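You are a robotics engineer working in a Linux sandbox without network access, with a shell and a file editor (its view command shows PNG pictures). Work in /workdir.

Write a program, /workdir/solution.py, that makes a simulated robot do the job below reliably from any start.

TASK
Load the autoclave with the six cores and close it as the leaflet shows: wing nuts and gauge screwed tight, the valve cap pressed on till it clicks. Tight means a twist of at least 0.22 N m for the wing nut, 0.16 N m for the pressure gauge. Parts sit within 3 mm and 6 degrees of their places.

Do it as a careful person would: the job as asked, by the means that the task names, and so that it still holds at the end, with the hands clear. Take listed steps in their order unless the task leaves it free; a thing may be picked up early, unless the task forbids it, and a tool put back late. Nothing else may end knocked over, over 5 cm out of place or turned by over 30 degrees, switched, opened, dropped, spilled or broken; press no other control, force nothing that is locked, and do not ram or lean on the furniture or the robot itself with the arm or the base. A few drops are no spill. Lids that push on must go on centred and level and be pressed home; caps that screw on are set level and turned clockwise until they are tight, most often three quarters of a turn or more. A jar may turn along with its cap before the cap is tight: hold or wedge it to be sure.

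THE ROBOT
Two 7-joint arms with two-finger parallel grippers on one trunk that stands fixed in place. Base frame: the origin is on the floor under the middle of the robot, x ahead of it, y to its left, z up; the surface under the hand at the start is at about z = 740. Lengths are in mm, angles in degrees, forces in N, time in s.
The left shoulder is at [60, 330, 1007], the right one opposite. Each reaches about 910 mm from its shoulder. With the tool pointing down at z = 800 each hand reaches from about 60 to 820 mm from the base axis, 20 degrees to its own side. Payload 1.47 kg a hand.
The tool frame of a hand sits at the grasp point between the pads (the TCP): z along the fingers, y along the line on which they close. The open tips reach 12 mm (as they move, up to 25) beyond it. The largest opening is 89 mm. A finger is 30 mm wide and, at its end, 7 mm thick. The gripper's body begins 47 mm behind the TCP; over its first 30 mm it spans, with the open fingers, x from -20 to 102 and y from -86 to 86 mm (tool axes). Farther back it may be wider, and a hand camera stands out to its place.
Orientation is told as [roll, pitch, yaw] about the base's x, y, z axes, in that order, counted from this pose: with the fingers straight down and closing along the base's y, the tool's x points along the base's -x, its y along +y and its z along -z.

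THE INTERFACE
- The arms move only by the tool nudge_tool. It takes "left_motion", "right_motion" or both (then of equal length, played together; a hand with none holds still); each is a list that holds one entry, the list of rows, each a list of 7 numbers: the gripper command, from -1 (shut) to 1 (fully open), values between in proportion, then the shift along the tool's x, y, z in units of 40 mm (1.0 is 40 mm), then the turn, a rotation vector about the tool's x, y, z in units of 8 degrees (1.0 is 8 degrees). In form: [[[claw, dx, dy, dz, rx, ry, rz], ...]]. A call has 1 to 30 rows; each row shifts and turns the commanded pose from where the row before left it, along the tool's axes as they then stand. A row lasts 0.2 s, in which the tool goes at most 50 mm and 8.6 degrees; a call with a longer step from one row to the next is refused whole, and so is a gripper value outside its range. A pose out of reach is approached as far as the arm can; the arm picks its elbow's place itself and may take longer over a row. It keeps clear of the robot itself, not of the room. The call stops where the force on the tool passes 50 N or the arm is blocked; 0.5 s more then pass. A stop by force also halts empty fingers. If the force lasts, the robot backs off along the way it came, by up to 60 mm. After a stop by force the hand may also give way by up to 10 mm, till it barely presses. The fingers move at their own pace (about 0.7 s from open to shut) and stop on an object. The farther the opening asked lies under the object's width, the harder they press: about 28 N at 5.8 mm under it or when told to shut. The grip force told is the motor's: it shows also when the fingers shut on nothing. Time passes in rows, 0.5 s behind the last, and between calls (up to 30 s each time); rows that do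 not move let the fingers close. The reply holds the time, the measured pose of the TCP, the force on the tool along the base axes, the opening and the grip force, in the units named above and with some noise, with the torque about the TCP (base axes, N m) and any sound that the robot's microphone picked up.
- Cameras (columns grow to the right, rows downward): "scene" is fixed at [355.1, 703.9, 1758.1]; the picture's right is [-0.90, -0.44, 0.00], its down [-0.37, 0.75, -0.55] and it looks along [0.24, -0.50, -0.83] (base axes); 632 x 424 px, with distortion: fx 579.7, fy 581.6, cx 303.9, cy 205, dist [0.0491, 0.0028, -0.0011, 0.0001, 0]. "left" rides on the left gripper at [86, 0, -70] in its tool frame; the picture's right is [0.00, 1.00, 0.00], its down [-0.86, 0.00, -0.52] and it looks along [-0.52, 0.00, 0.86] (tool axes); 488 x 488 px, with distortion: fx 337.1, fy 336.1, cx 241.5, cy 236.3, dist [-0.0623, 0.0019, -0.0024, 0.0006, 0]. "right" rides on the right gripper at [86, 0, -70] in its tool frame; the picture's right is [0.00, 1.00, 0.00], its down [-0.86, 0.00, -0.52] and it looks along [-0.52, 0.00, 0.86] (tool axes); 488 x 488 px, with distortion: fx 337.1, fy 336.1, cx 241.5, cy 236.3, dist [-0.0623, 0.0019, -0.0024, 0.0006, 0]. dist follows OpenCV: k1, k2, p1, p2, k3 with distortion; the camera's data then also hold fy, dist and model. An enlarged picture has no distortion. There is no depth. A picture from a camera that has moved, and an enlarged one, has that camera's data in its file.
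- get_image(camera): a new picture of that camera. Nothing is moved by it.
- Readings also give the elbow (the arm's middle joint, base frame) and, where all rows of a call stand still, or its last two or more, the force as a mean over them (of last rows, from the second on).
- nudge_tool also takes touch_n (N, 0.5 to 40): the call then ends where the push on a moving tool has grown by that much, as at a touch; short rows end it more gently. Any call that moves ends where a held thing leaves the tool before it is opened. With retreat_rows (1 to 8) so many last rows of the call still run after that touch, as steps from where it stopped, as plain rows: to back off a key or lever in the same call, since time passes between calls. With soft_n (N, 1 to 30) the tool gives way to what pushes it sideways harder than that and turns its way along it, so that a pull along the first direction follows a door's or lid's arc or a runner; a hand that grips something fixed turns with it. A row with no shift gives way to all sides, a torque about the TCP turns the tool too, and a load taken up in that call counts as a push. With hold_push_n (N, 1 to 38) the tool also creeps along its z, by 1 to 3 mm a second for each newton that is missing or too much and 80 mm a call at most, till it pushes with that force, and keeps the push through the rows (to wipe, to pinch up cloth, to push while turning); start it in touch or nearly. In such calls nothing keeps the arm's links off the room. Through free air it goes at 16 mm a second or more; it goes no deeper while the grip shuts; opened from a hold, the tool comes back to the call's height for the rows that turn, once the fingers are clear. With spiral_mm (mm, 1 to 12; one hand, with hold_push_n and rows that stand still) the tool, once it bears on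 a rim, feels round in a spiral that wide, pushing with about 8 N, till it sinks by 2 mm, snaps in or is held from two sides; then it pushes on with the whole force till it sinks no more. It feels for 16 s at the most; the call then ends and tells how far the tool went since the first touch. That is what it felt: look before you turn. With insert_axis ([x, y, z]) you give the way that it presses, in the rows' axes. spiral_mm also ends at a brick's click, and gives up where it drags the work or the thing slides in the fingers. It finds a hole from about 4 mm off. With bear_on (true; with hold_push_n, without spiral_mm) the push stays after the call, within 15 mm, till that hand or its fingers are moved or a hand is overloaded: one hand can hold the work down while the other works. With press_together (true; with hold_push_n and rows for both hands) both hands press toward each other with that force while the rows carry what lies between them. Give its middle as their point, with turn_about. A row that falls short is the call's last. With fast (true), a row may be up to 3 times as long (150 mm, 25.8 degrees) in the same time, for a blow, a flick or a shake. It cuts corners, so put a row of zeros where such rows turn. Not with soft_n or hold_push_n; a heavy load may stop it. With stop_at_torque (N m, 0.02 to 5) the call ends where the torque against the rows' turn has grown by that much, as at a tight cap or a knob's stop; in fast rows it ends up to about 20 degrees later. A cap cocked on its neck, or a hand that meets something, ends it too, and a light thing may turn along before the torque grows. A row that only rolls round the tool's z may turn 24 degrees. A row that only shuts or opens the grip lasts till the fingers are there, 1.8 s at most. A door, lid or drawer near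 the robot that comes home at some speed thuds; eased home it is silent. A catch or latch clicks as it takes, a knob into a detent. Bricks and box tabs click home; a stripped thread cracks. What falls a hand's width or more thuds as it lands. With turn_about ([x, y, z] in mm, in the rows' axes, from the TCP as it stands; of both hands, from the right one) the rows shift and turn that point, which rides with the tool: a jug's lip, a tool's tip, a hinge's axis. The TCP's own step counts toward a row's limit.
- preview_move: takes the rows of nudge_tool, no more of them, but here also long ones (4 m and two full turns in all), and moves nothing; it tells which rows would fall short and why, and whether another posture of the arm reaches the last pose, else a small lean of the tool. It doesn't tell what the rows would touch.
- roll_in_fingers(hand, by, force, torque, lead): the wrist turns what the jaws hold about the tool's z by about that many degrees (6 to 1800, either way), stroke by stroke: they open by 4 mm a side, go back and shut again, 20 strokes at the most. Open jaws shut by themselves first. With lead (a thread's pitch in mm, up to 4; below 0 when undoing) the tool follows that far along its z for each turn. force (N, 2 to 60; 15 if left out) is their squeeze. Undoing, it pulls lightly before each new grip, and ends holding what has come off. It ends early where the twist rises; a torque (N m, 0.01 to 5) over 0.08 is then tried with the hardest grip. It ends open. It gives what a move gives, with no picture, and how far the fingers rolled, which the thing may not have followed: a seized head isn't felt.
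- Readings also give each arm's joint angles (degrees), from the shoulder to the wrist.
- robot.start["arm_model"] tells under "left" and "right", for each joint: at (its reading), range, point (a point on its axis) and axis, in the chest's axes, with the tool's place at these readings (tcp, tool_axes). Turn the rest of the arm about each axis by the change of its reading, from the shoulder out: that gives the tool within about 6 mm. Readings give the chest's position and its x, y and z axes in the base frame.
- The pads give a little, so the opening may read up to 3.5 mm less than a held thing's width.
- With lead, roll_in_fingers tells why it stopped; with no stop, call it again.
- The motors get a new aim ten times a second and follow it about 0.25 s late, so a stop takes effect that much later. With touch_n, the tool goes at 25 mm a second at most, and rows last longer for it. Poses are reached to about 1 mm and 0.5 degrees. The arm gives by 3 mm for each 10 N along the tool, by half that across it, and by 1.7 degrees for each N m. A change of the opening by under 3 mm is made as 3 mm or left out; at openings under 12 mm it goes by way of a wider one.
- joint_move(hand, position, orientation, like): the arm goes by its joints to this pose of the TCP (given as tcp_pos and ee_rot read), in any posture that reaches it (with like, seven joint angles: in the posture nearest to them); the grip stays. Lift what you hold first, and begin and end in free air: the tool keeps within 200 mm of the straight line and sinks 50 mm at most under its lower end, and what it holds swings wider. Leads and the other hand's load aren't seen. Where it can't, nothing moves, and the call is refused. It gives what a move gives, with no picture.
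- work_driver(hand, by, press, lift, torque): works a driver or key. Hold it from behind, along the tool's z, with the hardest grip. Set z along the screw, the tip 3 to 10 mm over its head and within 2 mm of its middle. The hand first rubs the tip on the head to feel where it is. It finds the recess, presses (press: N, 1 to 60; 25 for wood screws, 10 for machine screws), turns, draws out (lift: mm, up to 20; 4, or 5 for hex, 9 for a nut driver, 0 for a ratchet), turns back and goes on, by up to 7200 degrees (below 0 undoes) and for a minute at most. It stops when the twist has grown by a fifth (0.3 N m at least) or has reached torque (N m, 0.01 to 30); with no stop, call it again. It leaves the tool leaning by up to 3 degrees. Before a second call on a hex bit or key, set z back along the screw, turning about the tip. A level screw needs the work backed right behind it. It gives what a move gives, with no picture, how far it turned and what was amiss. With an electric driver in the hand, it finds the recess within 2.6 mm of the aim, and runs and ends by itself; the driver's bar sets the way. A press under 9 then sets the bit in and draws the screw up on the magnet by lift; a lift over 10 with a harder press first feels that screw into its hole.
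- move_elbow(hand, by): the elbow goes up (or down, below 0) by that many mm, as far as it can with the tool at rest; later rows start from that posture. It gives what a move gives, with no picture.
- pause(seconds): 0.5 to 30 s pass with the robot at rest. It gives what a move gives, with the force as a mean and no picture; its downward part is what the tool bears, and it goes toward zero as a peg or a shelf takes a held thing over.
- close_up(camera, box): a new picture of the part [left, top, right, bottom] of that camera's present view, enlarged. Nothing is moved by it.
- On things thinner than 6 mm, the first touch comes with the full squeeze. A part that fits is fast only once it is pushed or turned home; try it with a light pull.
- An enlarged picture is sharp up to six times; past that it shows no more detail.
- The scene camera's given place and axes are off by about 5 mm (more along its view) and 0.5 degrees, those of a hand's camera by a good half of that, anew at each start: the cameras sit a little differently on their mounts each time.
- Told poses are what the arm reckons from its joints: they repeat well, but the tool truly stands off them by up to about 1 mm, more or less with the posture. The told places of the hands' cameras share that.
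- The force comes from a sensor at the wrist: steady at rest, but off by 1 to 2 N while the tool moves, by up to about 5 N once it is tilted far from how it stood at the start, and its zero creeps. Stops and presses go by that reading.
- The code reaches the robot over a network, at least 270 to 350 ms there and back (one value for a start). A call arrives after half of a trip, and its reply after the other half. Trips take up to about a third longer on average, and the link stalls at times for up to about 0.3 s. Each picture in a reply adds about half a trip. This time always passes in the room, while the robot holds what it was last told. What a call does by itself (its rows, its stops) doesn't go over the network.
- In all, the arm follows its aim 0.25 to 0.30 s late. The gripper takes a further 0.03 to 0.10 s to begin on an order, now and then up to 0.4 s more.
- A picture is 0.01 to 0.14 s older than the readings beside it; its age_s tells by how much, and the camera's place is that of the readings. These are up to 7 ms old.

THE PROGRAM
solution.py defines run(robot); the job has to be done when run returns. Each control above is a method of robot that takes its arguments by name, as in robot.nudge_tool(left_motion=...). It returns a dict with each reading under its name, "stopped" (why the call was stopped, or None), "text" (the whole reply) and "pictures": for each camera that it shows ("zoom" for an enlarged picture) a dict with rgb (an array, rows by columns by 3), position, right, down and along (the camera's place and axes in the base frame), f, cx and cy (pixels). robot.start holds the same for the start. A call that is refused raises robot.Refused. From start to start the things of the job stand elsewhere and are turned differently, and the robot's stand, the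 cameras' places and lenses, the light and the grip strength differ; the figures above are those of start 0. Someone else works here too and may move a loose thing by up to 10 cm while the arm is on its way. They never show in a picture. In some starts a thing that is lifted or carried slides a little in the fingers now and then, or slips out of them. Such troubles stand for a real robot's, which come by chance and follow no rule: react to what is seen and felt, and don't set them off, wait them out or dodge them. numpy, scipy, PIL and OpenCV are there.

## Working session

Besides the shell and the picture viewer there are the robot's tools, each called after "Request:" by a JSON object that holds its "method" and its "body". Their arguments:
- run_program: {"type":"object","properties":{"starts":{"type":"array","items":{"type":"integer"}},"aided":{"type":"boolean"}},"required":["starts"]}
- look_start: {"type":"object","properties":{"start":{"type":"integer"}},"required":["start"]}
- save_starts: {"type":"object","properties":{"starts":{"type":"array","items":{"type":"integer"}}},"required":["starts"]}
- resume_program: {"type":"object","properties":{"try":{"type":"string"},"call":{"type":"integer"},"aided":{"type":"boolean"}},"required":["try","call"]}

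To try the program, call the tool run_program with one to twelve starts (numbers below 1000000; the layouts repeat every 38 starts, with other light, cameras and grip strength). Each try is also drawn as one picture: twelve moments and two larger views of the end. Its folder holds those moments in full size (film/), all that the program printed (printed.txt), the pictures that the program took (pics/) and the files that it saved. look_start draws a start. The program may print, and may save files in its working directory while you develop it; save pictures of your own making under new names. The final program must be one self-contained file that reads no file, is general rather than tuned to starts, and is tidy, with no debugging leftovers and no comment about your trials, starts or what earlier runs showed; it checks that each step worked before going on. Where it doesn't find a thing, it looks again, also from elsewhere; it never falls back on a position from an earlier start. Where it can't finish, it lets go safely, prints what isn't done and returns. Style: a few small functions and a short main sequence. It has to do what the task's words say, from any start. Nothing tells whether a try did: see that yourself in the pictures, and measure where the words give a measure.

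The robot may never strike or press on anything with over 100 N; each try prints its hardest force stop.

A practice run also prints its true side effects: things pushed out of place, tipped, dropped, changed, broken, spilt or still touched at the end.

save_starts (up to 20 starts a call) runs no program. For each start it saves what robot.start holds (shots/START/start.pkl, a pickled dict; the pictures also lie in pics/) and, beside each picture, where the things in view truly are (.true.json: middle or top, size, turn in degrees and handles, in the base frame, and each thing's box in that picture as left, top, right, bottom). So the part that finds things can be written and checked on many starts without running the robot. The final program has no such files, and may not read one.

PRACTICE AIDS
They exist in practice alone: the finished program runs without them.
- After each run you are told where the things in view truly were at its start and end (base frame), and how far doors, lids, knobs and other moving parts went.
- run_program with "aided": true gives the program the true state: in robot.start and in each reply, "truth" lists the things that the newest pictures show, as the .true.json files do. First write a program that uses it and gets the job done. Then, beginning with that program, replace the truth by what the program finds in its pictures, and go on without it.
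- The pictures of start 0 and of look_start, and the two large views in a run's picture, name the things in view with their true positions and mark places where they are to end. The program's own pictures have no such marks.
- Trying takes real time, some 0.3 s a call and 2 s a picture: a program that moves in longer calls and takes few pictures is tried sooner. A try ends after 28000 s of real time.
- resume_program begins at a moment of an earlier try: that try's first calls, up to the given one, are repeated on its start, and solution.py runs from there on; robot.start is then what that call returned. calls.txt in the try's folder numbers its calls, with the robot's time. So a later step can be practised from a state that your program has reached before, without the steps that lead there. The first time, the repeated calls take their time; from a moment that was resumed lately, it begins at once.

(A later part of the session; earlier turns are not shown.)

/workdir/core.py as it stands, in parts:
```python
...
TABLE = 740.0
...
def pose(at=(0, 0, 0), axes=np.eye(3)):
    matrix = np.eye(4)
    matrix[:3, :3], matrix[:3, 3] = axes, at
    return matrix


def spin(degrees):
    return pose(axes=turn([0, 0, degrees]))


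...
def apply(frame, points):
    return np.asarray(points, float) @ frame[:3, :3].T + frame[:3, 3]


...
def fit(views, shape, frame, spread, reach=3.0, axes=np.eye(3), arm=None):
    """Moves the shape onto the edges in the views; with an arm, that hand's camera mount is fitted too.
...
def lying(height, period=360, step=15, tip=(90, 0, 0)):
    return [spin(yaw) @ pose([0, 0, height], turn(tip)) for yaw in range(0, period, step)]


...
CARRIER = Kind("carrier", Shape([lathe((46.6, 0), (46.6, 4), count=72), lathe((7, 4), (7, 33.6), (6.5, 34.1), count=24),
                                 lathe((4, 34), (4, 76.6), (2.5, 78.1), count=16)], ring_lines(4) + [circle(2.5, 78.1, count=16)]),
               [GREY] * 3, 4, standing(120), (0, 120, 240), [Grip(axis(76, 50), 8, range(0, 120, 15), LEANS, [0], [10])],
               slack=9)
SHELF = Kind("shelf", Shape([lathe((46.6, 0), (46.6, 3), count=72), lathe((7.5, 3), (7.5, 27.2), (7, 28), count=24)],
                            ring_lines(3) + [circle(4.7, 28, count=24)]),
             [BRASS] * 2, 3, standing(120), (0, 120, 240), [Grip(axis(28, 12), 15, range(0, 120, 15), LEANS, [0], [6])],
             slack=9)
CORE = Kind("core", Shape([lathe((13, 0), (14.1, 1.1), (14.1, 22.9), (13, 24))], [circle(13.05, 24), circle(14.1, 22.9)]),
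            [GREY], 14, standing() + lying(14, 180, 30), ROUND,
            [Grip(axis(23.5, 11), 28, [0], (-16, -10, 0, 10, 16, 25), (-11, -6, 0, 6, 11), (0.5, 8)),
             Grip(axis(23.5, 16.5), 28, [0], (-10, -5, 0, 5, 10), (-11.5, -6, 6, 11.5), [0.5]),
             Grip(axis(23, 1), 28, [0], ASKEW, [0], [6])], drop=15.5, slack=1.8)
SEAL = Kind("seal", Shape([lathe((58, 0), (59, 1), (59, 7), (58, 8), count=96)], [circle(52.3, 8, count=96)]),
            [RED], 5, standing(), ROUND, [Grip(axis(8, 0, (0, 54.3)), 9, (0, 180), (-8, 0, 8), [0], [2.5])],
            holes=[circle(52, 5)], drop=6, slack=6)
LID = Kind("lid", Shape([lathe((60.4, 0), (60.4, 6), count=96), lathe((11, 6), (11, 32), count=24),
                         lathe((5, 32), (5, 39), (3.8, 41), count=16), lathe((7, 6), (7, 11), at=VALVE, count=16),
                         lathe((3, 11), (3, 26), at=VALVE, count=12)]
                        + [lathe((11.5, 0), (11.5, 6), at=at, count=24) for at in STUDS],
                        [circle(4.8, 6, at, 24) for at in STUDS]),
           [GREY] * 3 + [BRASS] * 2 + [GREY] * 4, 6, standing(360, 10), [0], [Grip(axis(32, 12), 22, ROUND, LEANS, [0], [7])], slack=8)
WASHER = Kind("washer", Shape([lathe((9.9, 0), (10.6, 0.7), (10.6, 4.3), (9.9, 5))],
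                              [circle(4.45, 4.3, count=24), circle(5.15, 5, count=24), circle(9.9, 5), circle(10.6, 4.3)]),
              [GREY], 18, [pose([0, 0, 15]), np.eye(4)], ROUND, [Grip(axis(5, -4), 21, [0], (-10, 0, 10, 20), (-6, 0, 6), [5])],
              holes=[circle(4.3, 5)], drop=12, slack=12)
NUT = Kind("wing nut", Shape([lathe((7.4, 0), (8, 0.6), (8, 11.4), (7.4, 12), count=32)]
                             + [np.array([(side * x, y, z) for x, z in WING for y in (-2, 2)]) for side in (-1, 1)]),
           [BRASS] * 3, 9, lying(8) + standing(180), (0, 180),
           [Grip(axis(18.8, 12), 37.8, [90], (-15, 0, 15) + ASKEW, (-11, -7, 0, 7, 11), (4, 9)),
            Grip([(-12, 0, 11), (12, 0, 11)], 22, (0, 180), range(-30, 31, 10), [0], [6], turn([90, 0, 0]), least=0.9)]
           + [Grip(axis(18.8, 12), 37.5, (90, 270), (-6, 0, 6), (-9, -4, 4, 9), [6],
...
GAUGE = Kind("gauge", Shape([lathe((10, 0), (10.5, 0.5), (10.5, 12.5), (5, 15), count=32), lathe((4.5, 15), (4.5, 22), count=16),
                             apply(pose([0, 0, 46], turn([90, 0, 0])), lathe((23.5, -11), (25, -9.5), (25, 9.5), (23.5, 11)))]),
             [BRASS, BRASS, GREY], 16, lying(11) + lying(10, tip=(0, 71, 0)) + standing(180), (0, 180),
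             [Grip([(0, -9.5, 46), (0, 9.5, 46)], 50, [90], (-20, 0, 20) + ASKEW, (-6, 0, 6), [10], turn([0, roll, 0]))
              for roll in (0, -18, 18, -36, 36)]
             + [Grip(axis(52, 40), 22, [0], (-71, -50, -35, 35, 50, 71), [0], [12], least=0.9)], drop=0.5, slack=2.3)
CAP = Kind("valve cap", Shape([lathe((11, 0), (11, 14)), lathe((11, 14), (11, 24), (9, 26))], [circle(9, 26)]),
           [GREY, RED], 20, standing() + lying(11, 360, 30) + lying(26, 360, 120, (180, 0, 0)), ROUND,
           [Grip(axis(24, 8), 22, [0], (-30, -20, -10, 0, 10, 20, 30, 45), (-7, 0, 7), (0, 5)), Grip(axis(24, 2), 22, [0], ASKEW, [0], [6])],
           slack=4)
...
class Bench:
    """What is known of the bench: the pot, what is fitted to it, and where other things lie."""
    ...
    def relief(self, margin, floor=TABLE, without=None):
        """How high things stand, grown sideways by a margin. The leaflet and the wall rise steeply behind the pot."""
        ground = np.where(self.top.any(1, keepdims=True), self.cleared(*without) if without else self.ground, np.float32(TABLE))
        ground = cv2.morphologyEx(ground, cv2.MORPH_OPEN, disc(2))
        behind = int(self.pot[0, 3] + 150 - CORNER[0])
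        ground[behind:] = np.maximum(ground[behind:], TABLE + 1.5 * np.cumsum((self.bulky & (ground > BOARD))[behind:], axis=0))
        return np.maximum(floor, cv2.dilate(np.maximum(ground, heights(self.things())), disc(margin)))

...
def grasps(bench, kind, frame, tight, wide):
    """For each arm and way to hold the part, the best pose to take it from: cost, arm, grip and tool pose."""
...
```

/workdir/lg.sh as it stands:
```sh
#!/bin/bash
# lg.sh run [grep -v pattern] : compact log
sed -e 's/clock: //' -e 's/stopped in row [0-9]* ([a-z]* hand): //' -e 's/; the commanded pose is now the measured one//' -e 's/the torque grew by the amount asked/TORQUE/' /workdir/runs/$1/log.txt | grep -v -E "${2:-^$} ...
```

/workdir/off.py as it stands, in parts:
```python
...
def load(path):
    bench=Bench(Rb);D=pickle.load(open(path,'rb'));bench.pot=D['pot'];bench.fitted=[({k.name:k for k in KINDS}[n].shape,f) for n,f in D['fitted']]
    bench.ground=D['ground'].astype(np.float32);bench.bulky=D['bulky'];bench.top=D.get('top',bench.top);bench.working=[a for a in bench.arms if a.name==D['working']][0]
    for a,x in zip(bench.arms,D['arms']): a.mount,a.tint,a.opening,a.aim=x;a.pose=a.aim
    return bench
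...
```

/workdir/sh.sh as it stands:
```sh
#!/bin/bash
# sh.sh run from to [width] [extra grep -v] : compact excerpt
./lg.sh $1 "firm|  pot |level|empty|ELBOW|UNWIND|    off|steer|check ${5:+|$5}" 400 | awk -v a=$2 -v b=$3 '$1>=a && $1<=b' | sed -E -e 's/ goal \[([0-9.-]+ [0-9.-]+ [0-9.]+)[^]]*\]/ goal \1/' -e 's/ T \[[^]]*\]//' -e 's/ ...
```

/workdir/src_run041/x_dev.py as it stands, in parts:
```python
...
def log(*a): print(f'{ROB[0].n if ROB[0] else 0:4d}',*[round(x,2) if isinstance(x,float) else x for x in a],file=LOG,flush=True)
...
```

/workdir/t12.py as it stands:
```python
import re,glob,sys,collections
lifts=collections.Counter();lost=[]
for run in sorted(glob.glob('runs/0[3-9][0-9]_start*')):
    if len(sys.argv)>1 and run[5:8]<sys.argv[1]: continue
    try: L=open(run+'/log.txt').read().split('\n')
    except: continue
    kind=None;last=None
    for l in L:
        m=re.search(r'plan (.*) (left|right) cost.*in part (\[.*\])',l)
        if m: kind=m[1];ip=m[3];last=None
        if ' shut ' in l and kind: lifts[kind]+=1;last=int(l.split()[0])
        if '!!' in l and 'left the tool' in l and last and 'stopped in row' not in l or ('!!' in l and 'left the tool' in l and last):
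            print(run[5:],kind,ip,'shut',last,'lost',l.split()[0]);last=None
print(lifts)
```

```bash
cd /workdir; python3 t12.py 2>&1 | tail -50 | cut -c1-200
```

```text
030_start3 wing nut [0.0 -22.7 18.1 sl125.0@90 hx-90.0] shut 598 lost 600
031_start5 core [15.0 0.0 38.8 sl170.0@180 hx180.0] shut 168 lost 170
033_start10 wing nut [-0.0 -21.6 18.0 sl125.0@90 hx-90.0] shut 911 lost 920
036_start44 core [15.5 0.0 41.5 sl170.0@180 hx-180.0] shut 156 lost 157
038_start3 wing nut [-1.4 -23.1 11.0 sl90.0@90 hx180.0] shut 763 lost 765
039_start3 wing nut [-3.1 -19.1 24.4 sl90.0@82 hx37.7] shut 77 lost 79
039_start3 gauge [0.0 -17.7 48.0 sl125.0@90 hx-90.0] shut 966 lost 968
040_start2 core [15.5 -0.0 41.5 sl170.0@-180 hx180.0] shut 364 lost 366
041_start12 core [11.0 0.0 33.6 sl180.0@0 hx-180.0] shut 290 lost 292
041_start9 lid [0.0 0.0 39.5 sl180.0@0 hx30.0] shut 459 lost 461
041_start9 valve cap [-10.3 0.0 34.0 sl170.0@0 hx-180.0] shut 1379 lost 1381
045_start1 wing nut [0.0 11.0 30.0 sl180.0@0 hx-90.0] shut 1093 lost 1336
045_start11 wing nut [2.9 -18.5 24.4 sl90.0@98 hx80.7] shut 745 lost 752
045_start11 wing nut [-0.0 20.8 20.9 sl125.0@-90 hx-90.0] shut 1023 lost 1025
045_start11 wing nut [0.0 11.0 32.9 sl180.0@0 hx-90.0] shut 1075 lost 1077
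045_start18 core [11.0 0.0 33.6 sl180.0@0 hx180.0] shut 352 lost 354
046_start0 shelf [0.0 0.0 38.6 sl180.0@0 hx180.0] shut 256 lost 258
046_start0 wing nut [0.0 -19.8 20.8 sl135.0@90 hx-90.0] shut 791 lost 792
046_start0 valve cap [13.3 0.0 32.0 sl160.0@180 hx180.0] shut 1336 lost 1338
046_start2 wing nut [0.0 -19.6 8.4 sl90.0@90 hx-85.5] shut 725 lost 727
046_start2 wing nut [0.0 -20.8 20.8 sl135.0@90 hx-90.0] shut 917 lost 918
046_start2 wing nut [-3.0 -18.6 24.4 sl90.0@82 hx50.7] shut 976 lost 992
046_start3 core [8.7 0.0 32.3 sl170.0@180 hx180.0] shut 404 lost 406
046_start3 wing nut [0.0 -19.6 22.4 sl90.0@90 hx-104.7] shut 727 lost 729
046_start3 wing nut [-3.1 -19.2 24.4 sl90.0@82 hx31.0] shut 803 lost 805
047_start1 seal [0.0 54.3 26.1 sl180.0@0 hx-180.0] shut 803 lost 805
047_start1 wing nut [0.0 -22.0 18.0 sl125.0@90 hx-90.0] shut 1245 lost 1247
047_start13 core [10.3 0.0 31.3 sl164.0@-180 hx-180.0] shut 420 lost 422
047_start2 core [-6.0 0.0 33.6 sl180.0@0 hx-180.0] shut 387 lost 389
047_start2 wing nut [0.0 19.6 22.4 sl90.0@-90 hx-81.3] shut 980 lost 981
047_start5 seal [0.0 54.3 26.1 sl180.0@0 hx180.0] shut 496 lost 498
047_start5 wing nut [-0.0 20.9 20.9 sl125.0@-90 hx-90.0] shut 1050 lost 1051
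047_start6 lid [0.0 0.0 39.5 sl180.0@0 hx30.0] shut 490 lost 492
047_start6 wing nut [0.0 21.0 20.9 sl125.0@-90 hx-90.0] shut 883 lost 887
047_start6 wing nut [-3.2 -18.9 21.2 sl96.0@82 hx81.5] shut 947 lost 953
047_start6 wing nut [-2.9 -18.4 24.4 sl90.0@82 hx33.7] shut 1009 lost 1016
047_start6 wing nut [0.0 22.4 17.6 sl125.0@-90 hx-90.0] shut 1051 lost 1052
047_start8 wing nut [0.0 20.3 22.1 sl110.0@-90 hx-90.0] shut 660 lost 662
Counter({'core': 272, 'wing nut': 237, 'washer': 121, 'carrier': 44, 'shelf': 41, 'lid': 36, 'seal': 33, 'gauge': 31, 'valve cap': 26})
```

```bash
cd /workdir; cat > t19.py <<'E'
"""slides in hand per lift, and losses, by start"""
import re,glob,sys,numpy as np
np.set_printoptions(precision=1,suppress=True)
B=r'\[(\S+) (\S+) (\S+) sl(\S+)@(\S+) hx(\S+)\]'
for run in sorted(sum((glob.glob('runs/'+p+'*') for p in sys.argv[1:]),[])):
    kind=None;ev=[];n=0;first=None
    for l in open(run+'/log.txt'):
        m=re.search(r'plan (.*) (left|right) cost',l)
        if m: kind=m[1]
        if ' shut ' in l: n+=1;first=True;at=int(l.split()[0]);t0=float(re.search(r'clock: (\S+)',l)[1])
        m=re.search(r'in hand '+B+' -> '+B+r' (\S+)',l)
        if m and first:
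            g=np.array(list(map(float,m.groups())));d=g[6:9]-g[:3];first=False
            if np.hypot(d[0],d[2])>3 : ev.append(f'{kind[:4]}{n}({d[0]:.0f},{d[2]:.0f})')
        m=re.search(r'clock: (\S+).*left the tool',l)
        if m: ev.append(f'LOST-{kind[:4]}{n}@{float(m[1])-t0:.0f}s')
        if 'did not come up' in l: ev.append(f'UP-{kind[:4]}{n}')
    print(run[5:],n,' '.join(ev))
E
python3 t19.py 04
```

```text
040_start2 23 LOST-core10@6s wash23(-3,0)
040_start7 21 gaug20(-0,-3)
041_start12 24 LOST-core6@6s wing17(-3,-0)
041_start19 11 
041_start40 27 
041_start9 23 LOST-lid10@4s lid11(1,5) LOST-valv22@3s
042_start0 0 
043_start40 0 
044_start40 0 
045_start1 22 lid12(-3,8)
045_start11 28 shel5(0,5) LOST-wing16@13s LOST-wing21@3s LOST-wing22@5s
045_start18 24 core4(-3,0) LOST-core6@5s core9(-3,0)
045_start19 27 gaug25(-1,-3)
046_start0 25 LOST-shel5@3s shel6(-1,7) UP-wing17 gaug22(-3,4) LOST-valv23@3s valv25(1,4)
046_start1 8 
046_start11 24 wing17(-1,3) gaug23(3,-6)
046_start2 25 shel5(-1,5) LOST-wing16@6s UP-wing20 LOST-wing22@33s
046_start3 29 LOST-core9@6s LOST-wing17@3s LOST-wing19@4s
046_start4 24 gaug23(-3,2)
047_start1 33 LOST-seal20@4s LOST-wing29@3s
047_start10 24 
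047_start13 9 LOST-core9@7s
047_start14 20 
047_start15 21 
047_start16 23 wash13(2,-5)
047_start17 26 
047_start2 25 LOST-core8@6s UP-wing21
047_start47 21 gaug20(-2,3)
047_start5 23 shel5(-0,6) LOST-seal9@5s UP-wing20
047_start6 25 LOST-lid11@4s wash15(2,-3) LOST-wing19@12s LOST-wing21@20s LOST-wing23@14s UP-wing24
047_start8 24 LOST-wing15@3s
```

```bash
cd /workdir; cat > t20.py <<'E'
"""drops: where lost, where found"""
import re,glob,sys,numpy as np
np.set_printoptions(precision=0,suppress=True)
B=r'\[(\S+) (\S+) (\S+) sl(\S+)@(\S+) hx(\S+)\]'
sh=[]
for run in sorted(sum((glob.glob('runs/'+p+'*') for p in sys.argv[1:]),[])):
    kind=None;lost=None;shallow=False
    for l in open(run+'/log.txt'):
        m=re.search(r'calibrated left '+B,l)
        if m: pot=np.array(list(map(float,m.groups()[:2])))
        m=re.search(r'plan (.*) (left|right) cost.*in part '+B,l)
        if m:
            if lost is not None: print(run[5:],lost[0],'from',lost[1],'at',lost[2],'found',fit,'way',fit[:2]-lost[2][:2],'pot',pot,'n',nins);lost=None
            kind=m[1];g=list(map(float,m.groups()[2:]));shallow=kind=='wing nut' and 80<g[3]<100 and abs(abs(g[4])-90)>5
            if shallow: sh.append([run[5:],l.split()[0],'ok'])
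        m=re.search(r' fit '+B,l)
        if m: fit=np.array(list(map(float,m.groups()[:4])))
        if 'inspect' in l and lost is not None: nins+=1
        m=re.search(r' shut \S+ '+B,l)
        if m: src=np.array(list(map(float,m.groups()[:2])))
        if shallow and 'TROUBLE' in l: sh[-1][2]=l[12:].strip()[-22:]
        m=re.search(r'(?:left|right) '+B+'.*left the tool',l)
        if m: lost=(kind,src,np.array(list(map(float,m.groups()[:4]))));nins=0
    if lost is not None: print(run[5:],lost[0],'from',lost[1],'at',lost[2],'NEVER','pot',pot)
for s in sh: print(*s)
E
python3 t20.py 038 039 04
```

```text
038_start3 wing nut from [502. 186.] at [500. 179. 861. 180.] found [416.   8. 747.  90.] way [ -84. -170.] pot [598.   8.] n 2
039_start3 wing nut from [503. 197.] at [504. 194. 862. 170.] found [416.   9. 748.  90.] way [ -88. -184.] pot [598.  10.] n 2
039_start3 gauge from [480. 202.] at [504. 174. 878. 158.] found [442. 715. 738.   0.] way [-61. 541.] pot [598.  10.] n 13
040_start2 core from [495. 492.] at [499.  42. 912. 170.] found [383. -19. 740.   0.] way [-117.  -61.] pot [498.  11.] n 2
041_start12 core from [421. 417.] at [571.  61. 918. 179.] found [584. 134. 740.   0.] way [13. 73.] pot [549.  10.] n 2
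041_start9 lid from [ 640. -187.] at [578. -79. 924. 179.] found [ 605. -128.  748.    8.] way [ 27. -49.] pot [498.   9.] n 2
041_start9 valve cap from [348. -97.] at [378. -88. 872. 170.] found [ 484. -112.  751.   90.] way [106. -24.] pot [498.   9.] n 2
045_start11 wing nut from [480. 139.] at [480.  94. 835. 117.] found [543.  75. 747.  90.] way [ 63. -19.] pot [648. -40.] n 4
045_start11 wing nut from [ 574. -454.] at [ 574. -454.  804.  146.] found [ 577. -446.  740.    0.] way [2. 8.] pot [648. -40.] n 3
045_start11 wing nut from [ 573. -435.] at [ 609. -302.  862.  180.] found [ 615. -337.  741.    0.] way [  6. -35.] pot [648. -40.] n 1
045_start18 core from [524. 464.] at [642. 265. 891. 180.] found [633. 318. 740.   0.] way [-8. 53.] pot [649. 110.] n 2
046_start0 shelf from [562. 229.] at [564. 202. 922. 180.] found [561. 226. 740.   1.] way [-3. 24.] pot [547.  59.] n 1
046_start0 valve cap from [700.  97.] at [692.  91. 862. 160.] found [708.  72. 750.  90.] way [ 16. -19.] pot [547.  59.] n 1
046_start2 wing nut from [ 463. -118.] at [336. -70. 859. 180.] found [ 349. -115.  753.  119.] way [ 13. -45.] pot [498.  10.] n 2
046_start2 wing nut from [518. 228.] at [470. 359. 903. 144.] found [ 306. -345.  748.   90.] way [-164. -704.] pot [498.  10.] n 2
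046_start3 core from [408. 304.] at [518. 188. 862. 170.] found [531. 197. 740.   0.] way [13.  8.] pot [598.   8.] n 1
046_start3 wing nut from [469.  77.] at [472.  86. 856. 180.] found [468. 105. 747.  89.] way [-4. 19.] pot [598.   8.] n 3
046_start3 wing nut from [490. 191.] at [491. 187. 864. 169.] found [457.  89. 746.  88.] way [-35. -98.] pot [598.   8.] n 6
047_start1 seal from [706. 221.] at [667.  95. 911. 180.] found [656. 163. 740.   0.] way [-11.  68.] pot [647. -40.] n 2
047_start1 wing nut from [ 586. -239.] at [ 586. -238.  802.  145.] found [ 616. -242.  748.   90.] way [30. -4.] pot [647. -40.] n 1
047_start13 core from [524. 311.] at [601.  82. 888. 175.] NEVER pot [599. -41.]
047_start2 core from [477. 217.] at [493.  95. 911. 180.] found [383. -19. 740.   0.] way [-111. -114.] pot [498.  11.] n 2
047_start5 seal from [660. 299.] at [564.  38. 902. 180.] found [584.  65. 740.   0.] way [19. 28.] pot [497. -90.] n 1
047_start6 lid from [ 720. -257.] at [ 716. -242.  870.  180.] found [ 723. -257.  739.    0.] way [  7. -15.] pot [596. -41.] n 1
047_start6 wing nut from [ 386. -421.] at [ 529. -228.  867.  131.] found [ 568. -202.  748.   90.] way [38. 25.] pot [596. -41.] n 1
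047_start6 wing nut from [ 600. -213.] at [ 561. -321.  868.  148.] found [ 503. -422.  748.   90.] way [ -58. -102.] pot [596. -41.] n 2
047_start6 wing nut from [ 457. -502.] at [429.  47. 841. 117.] found [452. -51. 748.  90.] way [ 23. -98.] pot [596. -41.] n 2
047_start8 wing nut from [ 694. -238.] at [ 690. -208.  863.  159.] found [ 681. -315.  749.   90.] way [  -9. -107.] pot [498. -41.] n 2
038_start3 1030 ok
038_start3 1055 ok
038_start3 1107 ok
038_start3 1163  not go into its place
038_start4 1559 ok
038_start4 1678 ok
038_start4 1802 ok
039_start3 68 d's move was cut short
039_start3 266 ok
039_start3 296 ok
039_start3 433 re no hand can take it
039_start3 492 ok
041_start12 870 ok
041_start12 927 ok
041_start40 817 ok
041_start40 1004 ok
041_start40 1175 d's move was cut short
041_start40 1216 ok
045_start1 1062 ok
045_start11 734 re no hand can take it
045_start11 832 ok
045_start18 1050 ok
045_start19 713 ok
045_start19 863 ok
046_start11 814  not go into its place
046_start2 784 ok
046_start2 968 d's move was cut short
046_start3 793 d's move was cut short
046_start3 888 ok
046_start3 919 ok
046_start3 976 he way of the wing nut
046_start3 1002 he way of the wing nut
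046_start3 1028 he way of the wing nut
046_start3 1055 he way of the wing nut
046_start3 1082 he way of the wing nut
046_start3 1109 he way of the wing nut
046_start3 1135 he way of the wing nut
046_start3 1161 he way of the wing nut
046_start3 1187 ok
047_start1 1267 ok
047_start1 1394 ok
047_start10 665 ok
047_start16 698 ok
047_start16 986 ok
047_start17 898 ok
047_start17 926 ok
047_start2 760 ok
047_start6 937 d's move was cut short
047_start6 1001  nut has left the hand
047_start8 756 ok
047_start8 784 d's move was cut short
047_start8 830 ok
```

```bash
cd /workdir; ./sh.sh 047_start1 395 460 210 "miss|hover|in hand|tray"; ./sh.sh 047_start1 1780 1960 170 "miss|hover|in hand|tray|stroke|twist|crep|creep|screwed" | head -30; ls runs/047_start1/*look_gauge* | head -3; ls runs/047_start1/*look_core* | tr '\n' ' '
```

```text
 402 shoved left [752.8 -2.8 765.6 sl140.1@-90 hx-0.2] err [-0.6 -0.16 0.76] w 0.0 F [ 1. -0.4 0.5] 841.0
 408 inspect core [771.4 -50.15 751.77] score 0.9 [777.4 -33.2 740.0 sl0.0@0 hx0.0]
 411 fit [778.5 -33.4 739.8 sl0.4@-25 hx2.6] 0.87
 411 shove core 9.59 left [776.7 -22.6 791.9 sl125.0@-80 hx-80.0] [13.02 73.86 0. ] -25.0
 418 shoved left [789.6 50.7 785.0 sl125.0@-80 hx-79.9] err [-0.32 -0.46 -4.8 ] w 0.0 F [ 1.3 -0.4 1.1] 918.6
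 422 inspect core [788.98 25.68 751.84] score 0.88 [788.0 35.7 754.0 sl90.0@-90 hx0.0]
 425 fit [789.4 36.0 753.8 sl90.2@-98 hx-8.2] 0.94
 425 plan core left cost 1.19 of 3 relay [480.0 -95.0 754.1 sl90.0@169 hx-100.8] tool [784.2 30.9 774.6 sl155.4@-62 hx-103.6] in part [21.3 -1.1 5.7 sl70.0@180 hx-0.0]
 432 shut left [784.1 30.9 774.9 sl155.6@-62 hx-103.2] err [-0.17 -0.56 0.18] w 28.1 F [-0.02 -0.37 0.76] 953.7
 443 set: rise -3.0 gap -0.0 part [480.7 -95.0 754.1 sl90.0@-151 hx-75.4] goal 480.0 -95.0 754.1 left [474.7 -97.7 775.7 sl160.4@-151 hx-150.4] w 28.1 F [ 0.3 0. -0.5] 976.2 TOUCH
 452 inspect core [ 469.53 -100.86 754.1 ] score 0.92 [461.1 -109.9 754.0 sl90.0@30 hx120.0]
 456 fit [460.7 -109.7 754.5 sl90.2@30 hx119.8] 0.96
 456 plan core left cost 0.0 of 18 relay [480.0 -95.0 754.1 sl90.0@169 hx-100.8] tool [471.1 -103.7 772.8 sl179.8@-150 hx-150.2] in part [-18.3 0.0 12.0 sl90.0@0 hx173.4]
 458 refused [330.0 -480.0 1020.0 sl180.0@0 hx-30.0] [-53.9 17.7 87.9 106.8 -14.4 74.6 69.3] it found no way there; nothing moved
 459 STAGE [-84.8 18.2 103.6 111.3 -24.8 88.9 55.8] [466.5 -301.0 1008.8 sl163.8@-132 hx-30.6] None False
1783 shoved right [909.2 -257.3 770.4 sl139.8@-0 hx25.3] err [ 0.43 -0.27 -0.54] w 0.0 F [3.2 1.4 0.9] 4035.9
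1787 inspect gauge [ 959.74 -302.16 750.37] score 0.55 [953.4 -323.6 750.0 sl71.0@105 hx105.0]
1790 fit [994.3 -285.4 750.1 sl90.0@176 hx-94.0] 0.7
1790 TROUBLE the gauge lies where no hand can take it
1804 inspect gauge [ 879.7 -343. 894. ] score 0.85 [948.7 -236.5 751.0 sl90.0@-90 hx0.0]
1807 inspect gauge [ 948.7 -272. 751. ] score 0.75 [949.7 -237.5 751.0 sl90.0@-90 hx0.0]
1811 fit [950.7 -236.3 750.1 sl89.8@-93 hx-3.3] 0.84
1811 shove gauge 14.68 right [895.0 -219.1 770.9 sl140.0@-0 hx25.4] [ 13.68 -37.59 0. ] 9.85
1817 shoved right [908.5 -257.4 771.8 sl140.0@-1 hx25.5] err [-0.15 -0.69 0.86] w 0.0 F [3.1 0.9 1. ] 4172.1
1821 inspect gauge [ 959.62 -301.82 750.28] score 0.55 [953.3 -323.2 750.0 sl71.0@105 hx105.0]
1824 fit [994.3 -283.3 750.6 sl90.0@179 hx-91.1] 0.7
1824 TROUBLE the gauge lies where no hand can take it
1839 inspect gauge [ 895.5 -293.8 863.1] score 0.84 [948.5 -236.3 751.0 sl90.0@-90 hx0.0]
1842 inspect gauge [ 948.5 -271.8 751. ] score 0.75 [949.5 -237.3 751.0 sl90.0@-90 hx0.0]
1845 fit [950.6 -236.4 750.2 sl89.8@-93 hx-3.3] 0.87
1845 shove gauge 15.7 right [899.6 -232.4 770.9 sl140.0@-0 hx25.4] [ 13.68 -37.59 0. ] 14.0
1850 shoved right [912.8 -269.7 770.8 sl140.0@0 hx25.7] err [-0.51 0.25 -0.14] w 0.0 F [3.1 1.7 1.2] 4310.0
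1854 inspect gauge [ 959.48 -301.91 750.34] score 0.55 [959.2 -329.3 750.0 sl71.0@105 hx105.0]
1857 fit [1000.4 -282.7 750.0 sl89.9@-173 hx-82.7] 0.71
1857 TROUBLE the gauge lies where no hand can take it
1871 inspect gauge [ 883.9 -348.1 894.5] score 0.83 [953.9 -242.6 751.0 sl90.0@-90 hx0.0]
1874 inspect gauge [ 953.9 -278.1 751. ] score 0.75 [953.9 -243.6 751.0 sl90.0@-90 hx0.0]
1877 fit [954.1 -242.8 750.3 sl89.8@-89 hx0.7] 0.83
1877 shove gauge 17.38 right [886.9 -244.0 770.6 sl140.0@-0 hx47.6] [ 25.71 -30.64 0. ] 10.82
1883 shoved right [912.4 -274.9 770.6 sl140.3@-0 hx47.6] err [-0.19 -0.21 -0.02] w 0.0 F [3.3 1.1 0.4] 4447.2
1887 inspect gauge [ 975.06 -302.8 750.44] score 0.53 [988.2 -319.9 751.0 sl90.0@135 hx-135.0]
1890 fit [954.3 -242.8 750.3 sl89.9@-89 hx0.9] 0.85
1890 shove gauge 17.41 right [887.2 -244.0 770.6 sl140.0@-0 hx47.6] [ 25.71 -30.64 0. ] 10.71
1896 shoved right [912.4 -273.7 770.1 sl139.9@0 hx47.7] err [-0.49 0.95 -0.52] w 0.0 F [3.1 1.4 0.2] 4511.2
1900 inspect gauge [ 975.4 -302.8 750.38] score 0.53 [995.1 -310.6 751.0 sl90.0@150 hx-120.0]
runs/047_start1/1751_look_gauge.jpg
runs/047_start1/1764_look_gauge.jpg
runs/047_start1/1777_look_gauge.jpg
runs/047_start1/0126_look_core.jpg runs/047_start1/0169_look_core.jpg runs/047_start1/0200_look_core.jpg runs/047_start1/0243_look_core.jpg runs/047_start1/0321_look_core.jpg runs/047_start1/0357_look_core.jpg runs/047_start1/0394_look_core.jpg runs/047_start1/0411_look_core.jpg runs/047_start1/0425_look_core.jpg runs/047_start1/0456_look_core.jpg runs/047_start1/0491_look_core.jpg runs/047_start1/0521_look_core.jpg runs/047_start1/0553_look_core.jpg runs/047_start1/0583_look_core.jpg runs/047_start1/0618_look_core.jpg runs/047_start1/0649_look_core.jpg runs/047_start1/0691_look_core.jpg runs/047_start1/0722_look_core.jpg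 runs/047_start1/0755_look_core.jpg 
```

```bash
cd /workdir; ./sh.sh 047_start1 1720 1780 170 "miss|hover|in hand|tray|stroke|twist|crep|creep|screwed" | head -20; python3 - <<'E'
import cv2
a=cv2.imread('runs/047_start1/1751_look_gauge.jpg');b=cv2.imread('runs/047_start1/1790_look_gauge.jpg')
import glob,json
s=cv2.imread('shots/1/pics/000_scene.png')
import numpy as np
h=424
cv2.imwrite('v/a.png',np.hstack([s,cv2.resize(a,(h,h))[:, :368]]))
for t in json.load(open(glob.glob('shots/1/pics/000_scene.true.json')[0])).get('things',[]) if isinstance(json.load(open(glob.glob('shots/1/pics/000_scene.true.json')[0])),dict) else json.load(open(glob.glob('shots/1/pics/000_scene.true.json')[0])):
    if 'gauge' in t['name'] or 'cap' in t['name']: print(t)
E
```

```text
1748 inspect gauge [ 921.43 -257.2 751. ] score 0.81 [922.4 -220.7 751.0 sl90.0@-90 hx0.0]
1751 fit [920.9 -220.8 746.8 sl85.9@-87 hx3.5] 0.88
1751 shove gauge 10.12 right [896.8 -194.5 770.6 sl140.0@-0 hx13.0] [ 13.02 -73.86 0. ] 14.0
1757 shoved right [909.2 -269.9 770.9 sl140.0@-0 hx12.9] err [-0.62 -1.51 0.28] w 0.0 F [3.1 1.5 0.7] 3914.0
1761 inspect gauge [ 933.46 -315.2 749.31] score 0.8 [929.3 -275.9 751.0 sl90.0@-75 hx15.0]
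1764 fit [929.8 -275.2 746.7 sl85.6@-77 hx13.5] 0.84
1764 shove gauge 11.4 right [913.1 -360.1 772.9 sl140.0@-0 hx13.0] [-13.02 73.86 0. ] 11.05
1770 shoved right [899.9 -286.1 771.7 sl140.1@-0 hx12.7] err [-0.19 0.15 -1.16] w 0.0 F [3.7 0.9 0.1] 3975.0
1774 inspect gauge [ 927.46 -250.6 749.47] score 0.81 [949.5 -237.1 751.0 sl90.0@-90 hx0.0]
1777 fit [950.7 -236.6 750.3 sl89.9@-93 hx-3.1] 0.84
1777 shove gauge 14.65 right [895.1 -219.4 770.9 sl140.0@-0 hx25.4] [ 13.68 -37.59 0. ] 9.88
```

View /workdir/v/a.png

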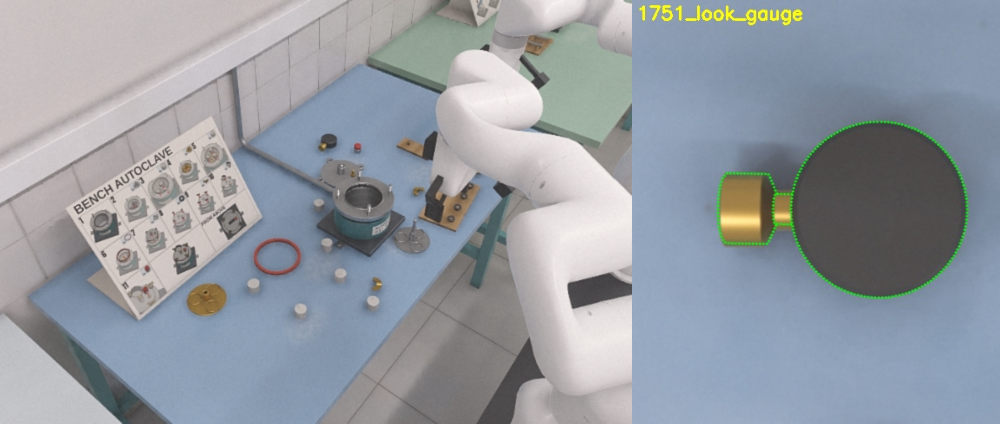

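```bash
cd /workdir; cat off.py; cat t6.py | head -50; ls runs/047_start1/*.pkl | tr '\n' ' '; nproc
```

```text
"""offline: bench from a pickle"""
import os,sys,time,pickle,core
from core import *
np.set_printoptions(precision=1,suppress=True,linewidth=200)
def desc(T): return f"[{T[0,3]:.0f} {T[1,3]:.0f} {T[2,3]:.0f} sl{slant(T):.0f}@{heading(T[:3,2]):.0f} hx{heading(T[:3,0]):.0f}]"
core.log=print;core.desc=desc;core.show=lambda *a:0
class Rb: start=pickle.load(open('/workdir/shots/0/start.pkl','rb'));Refused=Exception
def load(path):
    bench=Bench(Rb);D=pickle.load(open(path,'rb'));bench.pot=D['pot'];bench.fitted=[({k.name:k for k in KINDS}[n].shape,f) for n,f in D['fitted']]
    bench.ground=D['ground'].astype(np.float32);bench.bulky=D['bulky'];bench.top=D.get('top',bench.top);bench.working=[a for a in bench.arms if a.name==D['working']][0]
    for a,x in zip(bench.arms,D['arms']): a.mount,a.tint,a.opening,a.aim=x;a.pose=a.aim
    return bench
def picture(relief,path='v/a.png',marks=()):
    im=cv2.applyColorMap(np.uint8(np.clip((relief-TABLE)*2.2,0,255)),cv2.COLORMAP_JET)
    for m in marks: cv2.circle(im,(int(m[1]-CORNER[1]),int(m[0]-CORNER[0])),5,(255,255,255),-1)
    cv2.imwrite(path,cv2.resize(im[::-1,::-1],None,fx=.6,fy=.6))
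"""planner coverage with random poses: t6.py kind count"""
import os,sys,time,pickle,core
from core import *
LOGS=[]
core.log=lambda *a:LOGS.append(a)
def desc(T): return f"[{T[0,3]:.0f} {T[1,3]:.0f} {T[2,3]:.0f} sl{slant(T):.0f}@{heading(T[:3,2]):.0f} hx{heading(T[:3,0]):.0f}]"
core.desc=desc
class Rb: start=pickle.load(open('shots/0/start.pkl','rb'));Refused=Exception
name,count=sys.argv[1],int(sys.argv[2]);rng=np.random.default_rng(int(sys.argv[3]) if len(sys.argv)>3 else 0)
RIM=name=='rim';name='gauge' if RIM else name;CP={'capl':lying(11)[0],'capu':lying(26,tip=(180,0,0))[0],'corel':lying(14)[0]}.get(name);name={'capl':'cap','capu':'cap','corel':'low'}.get(name,name);ROLL=name=='rolled';name='nut' if ROLL else name
def stage(name):
    F=[(CARRIER,pose(-80*UP))];k=rng.integers(3)
    if name=='carrier': return CARRIER,[],pose(-80*UP)@CARRIER.turns
    if name=='low': return CORE,F+[(CORE,pose(r-76*UP)) for r in RINGS[:k]],pose(RINGS[k]-76*UP)@ANY_TURN
    if name=='shelf': return SHELF,F,pose(-46*UP)@SHELF.turns
    F+=[(SHELF,pose(-46*UP))]
    if name=='high': return CORE,F+[(CORE,pose(r-43*UP)) for r in RINGS[:k]],pose(RINGS[k]-43*UP)@ANY_TURN
    if name=='seal': return SEAL,F,SEAL.turns
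    F=[(SEAL,pose())]
    if name=='lid': return LID,F,pose(8*UP)@spin(-90)@LID.turns
    F+=[(LID,pose(8*UP)@spin(-90))];k=rng.integers(4)
    F+=[(WASHER,pose(s+14*UP)) for s in STUDS]
    if name=='nut': return NUT,F+[(NUT,pose(s+19*UP)@spin(rng.uniform(0,180))) for s in STUDS[:k]],pose(STUDS[k]+26.5*UP)@ANY_TURN
    F+=[(NUT,pose(s+19*UP)@spin(rng.uniform(0,180))) for s in STUDS]
    if name=='gauge': return GAUGE,F,pose(44.5*UP)@ANY_TURN
    F+=[(GAUGE,pose(40*UP)@spin(rng.uniform(0,180)))]
    return CAP,F,pose(polar(36,-90,20.5))@ANY_TURN
for i in range(count):
    b=Bench(Rb);b.ground[:]=TABLE;b.pot=pose([rng.choice([497,547,597,647]),rng.choice([-91,-41,9,59,109]),840])
    kind,F,seats=stage(name);b.fitted=[(k.shape,f) for k,f in F];side=1 if name in('carrier','low','high','shelf','seal') else -1
    R=cv2.distanceTransform(np.uint8(heights(b.things())==TABLE),cv2.DIST_L2,5)
    while True:
        p=np.array([b.pot[0,3]+rng.uniform(-215,230),b.pot[1,3]+side*rng.uniform(-90,480),TABLE])
        if under(R,p)>kind.shape.radius*(.8 if kind.shape.radius>40 else 1)+4 and np.linalg.norm((p-b.nearest(p).shoulder)[:2])<860: break
    if os.environ.get('NEAR'): p=b.pot[:3,3]+polar(rng.uniform(85,135),rng.uniform(0,360));p[2]=TABLE if under(R,p)>12 else 756 if under(heights(b.things()),p)==756 and max(abs(p-b.pot[:3,3])[:2])<80 else TABLE;p=p+0 if under(R,p)>12 or p[2]>TABLE else p+(p-b.pot[:3,3])*[.25,.25,0]
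    rest=(lying(8)[0]@spin(rng.choice([-18.8,18.8])*ROLL) if kind is NUT else lying(11)[0] if kind is GAUGE else np.eye(4));rest=lying(10,tip=(0,71,0))[0] if RIM else rest if CP is None else CP;rest=spin(rng.uniform(0,360))@rest
    fr=pose([*(p-apply(rest,kind.shape.middle))[:2],p[2]])@rest;t=time.time();out=[]
    for hop in range(6):
        ch=plan(b,kind,fr,S:=b.pot@seats)
        if ch is None:
            core.glide=lambda *a:None;core.lower=lambda *a:9;core.show=lambda *a:0;Arm.move=lambda *a,**k:0
            try: fr=shove(b,kind,fr)
            except Trouble: out.append('FAIL');break
            L=LOGS[-1];out.append(f'SHOVE {L[2]} {L[3][0]} {L[4]} {L[5][:2].round()}');continue
        arm,grip,tool,part,goals=ch
        c,goal,rise=landing([b.relief(m) for m in (2,5)],arm,grip,inverse(tool)@part,goals,kind.drop if goals is S else 3)
        h=inverse(part)@tool
        out.append(f"{arm.name[0]} g{kind.grips.index(grip)} c{LOGS[-1][4]:.1f} t{180-slant(tool):.0f}/{180-slant(goal@h):.0f} r{rise:.0f}"+(f" d{24-apply(h,[0,0,tip_reach(28)])[2]:.0f}" if kind is CORE else ""))
        if goals is S: break
        fr=goal;b.relays+=1
runs/047_start1/bench1036.pkl runs/047_start1/bench1074.pkl runs/047_start1/bench1107.pkl runs/047_start1/bench118.pkl runs/047_start1/bench1183.pkl runs/047_start1/bench1343.pkl runs/047_start1/bench1450.pkl runs/047_start1/bench161.pkl runs/047_start1/bench235.pkl runs/047_start1/bench278.pkl runs/047_start1/bench315.pkl runs/047_start1/bench351.pkl runs/047_start1/bench386.pkl runs/047_start1/bench789.pkl runs/047_start1/bench856.pkl runs/047_start1/bench894.pkl runs/047_start1/bench941.pkl runs/047_start1/bench996.pkl 2
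```

```bash
cd /workdir; cat > t21.py <<'E'
"""far reach coverage"""
from off import *
b=Bench(Rb);b.ground[:]=TABLE;b.pot=pose([597,109,840]);R=b.relief(2);b.arms=b.arms[1:]
cases=dict(carrier=(CARRIER,np.eye(4),120),shelf=(SHELF,np.eye(4),120),core=(CORE,np.eye(4),1),corel=(CORE,lying(14)[0],180),seal=(SEAL,np.eye(4),1),lid=(LID,np.eye(4),30),washer=(WASHER,np.eye(4),1),
 nut=(NUT,lying(8)[0],360),rolled=(NUT,lying(8)[0]@spin(18.8),360),nutup=(NUT,np.eye(4),180),gauge=(GAUGE,lying(11)[0],360),rim=(GAUGE,lying(10,tip=(0,71,0))[0],360),cap=(CAP,np.eye(4),1),capl=(CAP,lying(11)[0],360),capu=(CAP,lying(26,tip=(180,0,0))[0],1))
for name,(kind,rest,per) in cases.items():
    if sys.argv[1:] and name not in sys.argv[1:]: continue
    out=f'{name:8s}'
    for d in (780,820,860,890,920):
        s=''
        for yaw in range(0,per,15):
            r=spin(yaw)@rest;p=np.array([60+d,-330,TABLE]);fr=pose([*(p-apply(r,kind.shape.middle))[:2],p[2]])@r
            g=grasps(b,kind,fr,R,R);s+=str(kind.grips.index(g[0][2])) if g else '.'
        out+=f' {d}:{s}'
    print(out,flush=True)
E
time python3 t21.py
```

```text
carrier  780:00000000 820:00000000 860:........ 890:........ 920:........
shelf    780:00000000 820:00000000 860:........ 890:........ 920:........
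core     780:0 820:0 860:2 890:. 920:.
corel    780:222222222222 820:..222222222. 860:...222.222.. 890:............ 920:............
seal     780:. 820:. 860:. 890:. 920:.
lid      780:00 820:00 860:.. 890:.. 920:..
washer   780:. 820:. 860:. 890:. 920:.
nut      780:..000000000...000000000. 820:...0000000.....0000000.. 860:.....0.0........00000... 890:........................ 920:........................
rolled   780:111...................11 820:........................ 860:........................ 890:........................ 920:........................
nutup    780:..000000000. 820:...0000000.. 860:....00000... 890:............ 920:............
gauge    780:334440003333333100000243 820:.44224131133.33101320144 860:..4.20201.3...310201024. 890:........................ 920:........................
rim      780:........555555555....... 820:..........55555......... 860:...........555.......... 890:........................ 920:........................
cap      780:0 820:0 860:0 890:. 920:.
capl     780:111111111111111111111111 820:...1111111.....1111111.. 860:....11.11.......01.10... 890:........................ 920:........................
capu     780:1 820:1 860:1 890:. 920:.
real	1m50.512s
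user	1m47.931s
sys	0m2.075s
```

```bash
cd /workdir; sed -n 22,88p src/c_view.py; cat sv.py; cat ed.py; cp -r src src_run047
```

```text
class View:
    """An undistorted picture from a hand's camera, with the things that may hide others in it."""

    def __init__(self, picture, arm, blockers=()):
        u, _, v = np.linalg.svd(np.column_stack([picture["right"], picture["down"], picture["along"]]))
        self.arm, self.told = arm, pose(picture["position"], u @ v)
        self.focal, self.centre = picture["f"], np.array([picture["cx"], picture["cy"]])
        self.rgb = cv2.GaussianBlur(picture["rgb"].astype(np.float32), (0, 0), 0.8)
        self.blockers = [(fingers(arm.width), arm.pose), *blockers]
        self.colours = self.sort_colours()

    @property
    def camera(self):
        return self.told @ self.arm.mount

    def rebase(self, frame):
        """From now on the view is reckoned in the axes of this frame."""
        self.told = inverse(frame) @ self.told
        self.blockers = [(shape, inverse(frame) @ where) for shape, where in self.blockers]

    def scale(self, point):
        """Pixels to the mm at this point."""
        return self.focal / max(20, apply(inverse(self.camera), point)[2])

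    def project(self, points):
        local = apply(inverse(self.camera), points)
        return self.centre + self.focal * local[..., :2] / np.maximum(local[..., 2:], 1)

    def sort_colours(self):
        """How surely each pixel is grey, brass, red, bare bench or wood. The blue bench gives the colour cast."""
        red, green, blue = np.log(self.rgb + 8).transpose(2, 0, 1)
        hues = np.dstack([red - blue, green - (red + blue) / 2])
        if self.arm.tint is None:
            self.arm.tint = np.median(hues[hues[..., 0] <= np.percentile(hues[..., 0], 50)], axis=0)
        warmth, yellow = (hues - self.arm.tint).transpose(2, 0, 1)
        bare, warm = ramp(warmth, 0.21, 0.13), ramp(warmth, 0.42, 0.56)
        brass, red = warm * ramp(yellow, 0.045, 0.085), warm * ramp(yellow, -0.06, -0.14)
        shown = np.ones(warmth.shape, np.float32)
        for shape, frame in self.blockers:
            for solid in shape.solids:
                fill(shown, self.project(apply(frame, solid))[:, ::-1], 0)
        return np.dstack([1 - bare - warm, brass, red, bare, warm - brass - red]) * cv2.erode(shown, disc(4))[..., None]

    def plan(self, colour, corner, size, cell=1):
        """A colour as it lies on a level grid whose rows run along x from the corner."""
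        steps = self.camera[:3, :3].T @ np.column_stack([[0, cell, 0], [cell, 0, 0], corner - self.camera[:3, 3]])
        lens = np.array([[self.focal, 0, self.centre[0]], [0, self.focal, self.centre[1]], [0, 0, 1]])
        return cv2.warpPerspective(self.colours[..., colour].astype(np.float32), lens @ steps, size[::-1],
                                   flags=cv2.INTER_LINEAR | cv2.WARP_INVERSE_MAP)


def snap(arm, point=None, radius=None, blockers=()):
    """A picture from the hand's camera, enlarged round a point if one is given."""
    box = [0, 0, 488, 488]
    if radius:
        x, y, depth = apply(inverse(arm.pose @ CAMERA @ arm.mount), point)
        half = np.clip(337 * radius / depth, 41, 243)
        u, v = np.clip([241.5 + 337 * x / depth, 236.3 + 337 * y / depth], half, 487 - half)
        box = [int(edge) for edge in (u - half, v - half, u + half, v + half)]
    return View(arm.robot.close_up(camera=arm.name, box=box)["pictures"]["zoom"], arm, blockers)


def viewpoint(arm, point, distance, wrist, tilt, lean=0):
    """The tool pose that centres the point in the camera, leaning away from the shoulder by so many degrees."""
    bearing = heading(point - arm.shoulder)
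    axes = turn(polar(lean, bearing - 90)) @ pointing(bearing + wrist, tilt)
    return pose(point - axes @ apply(CAMERA, [0, 0, distance]), axes)
from dvo import *
import time
STARTS=[0,1,2,7,9,10,11,12,13,18,19,43]
def data(s): return pickle.load(open(f'runs/019_start{s}/data.pkl','rb'))
class FA:
    def __init__(s,name): s.name=name;s.mount=np.eye(4);s.tint=None;s.width=88.8
def views(D):
    A={n:FA(n) for n in ('left','right')}
    def mk(p):
        a=A[p[0]];a.pose=p[2];v=View(p[1],a);v.raw=p[1]['rgb'];return v
    S=[mk(p) for p in D['survey']];C={n:[mk(p) for p in D['calib'][n]] for n in A}
    return A,S,C
def sub(p,a,b):
    p='/workdir/src/'+p;s=open(p).read();assert s.count(a)==1,(p,a,s.count(a));open(p,'w').write(s.replace(a,b))
def between(p,a,b,new):
    p='/workdir/src/'+p;s=open(p).read();i=s.index(a);j=s.index(b,i) if b else len(s);open(p,'w').write(s[:i]+new+s[j:])
```

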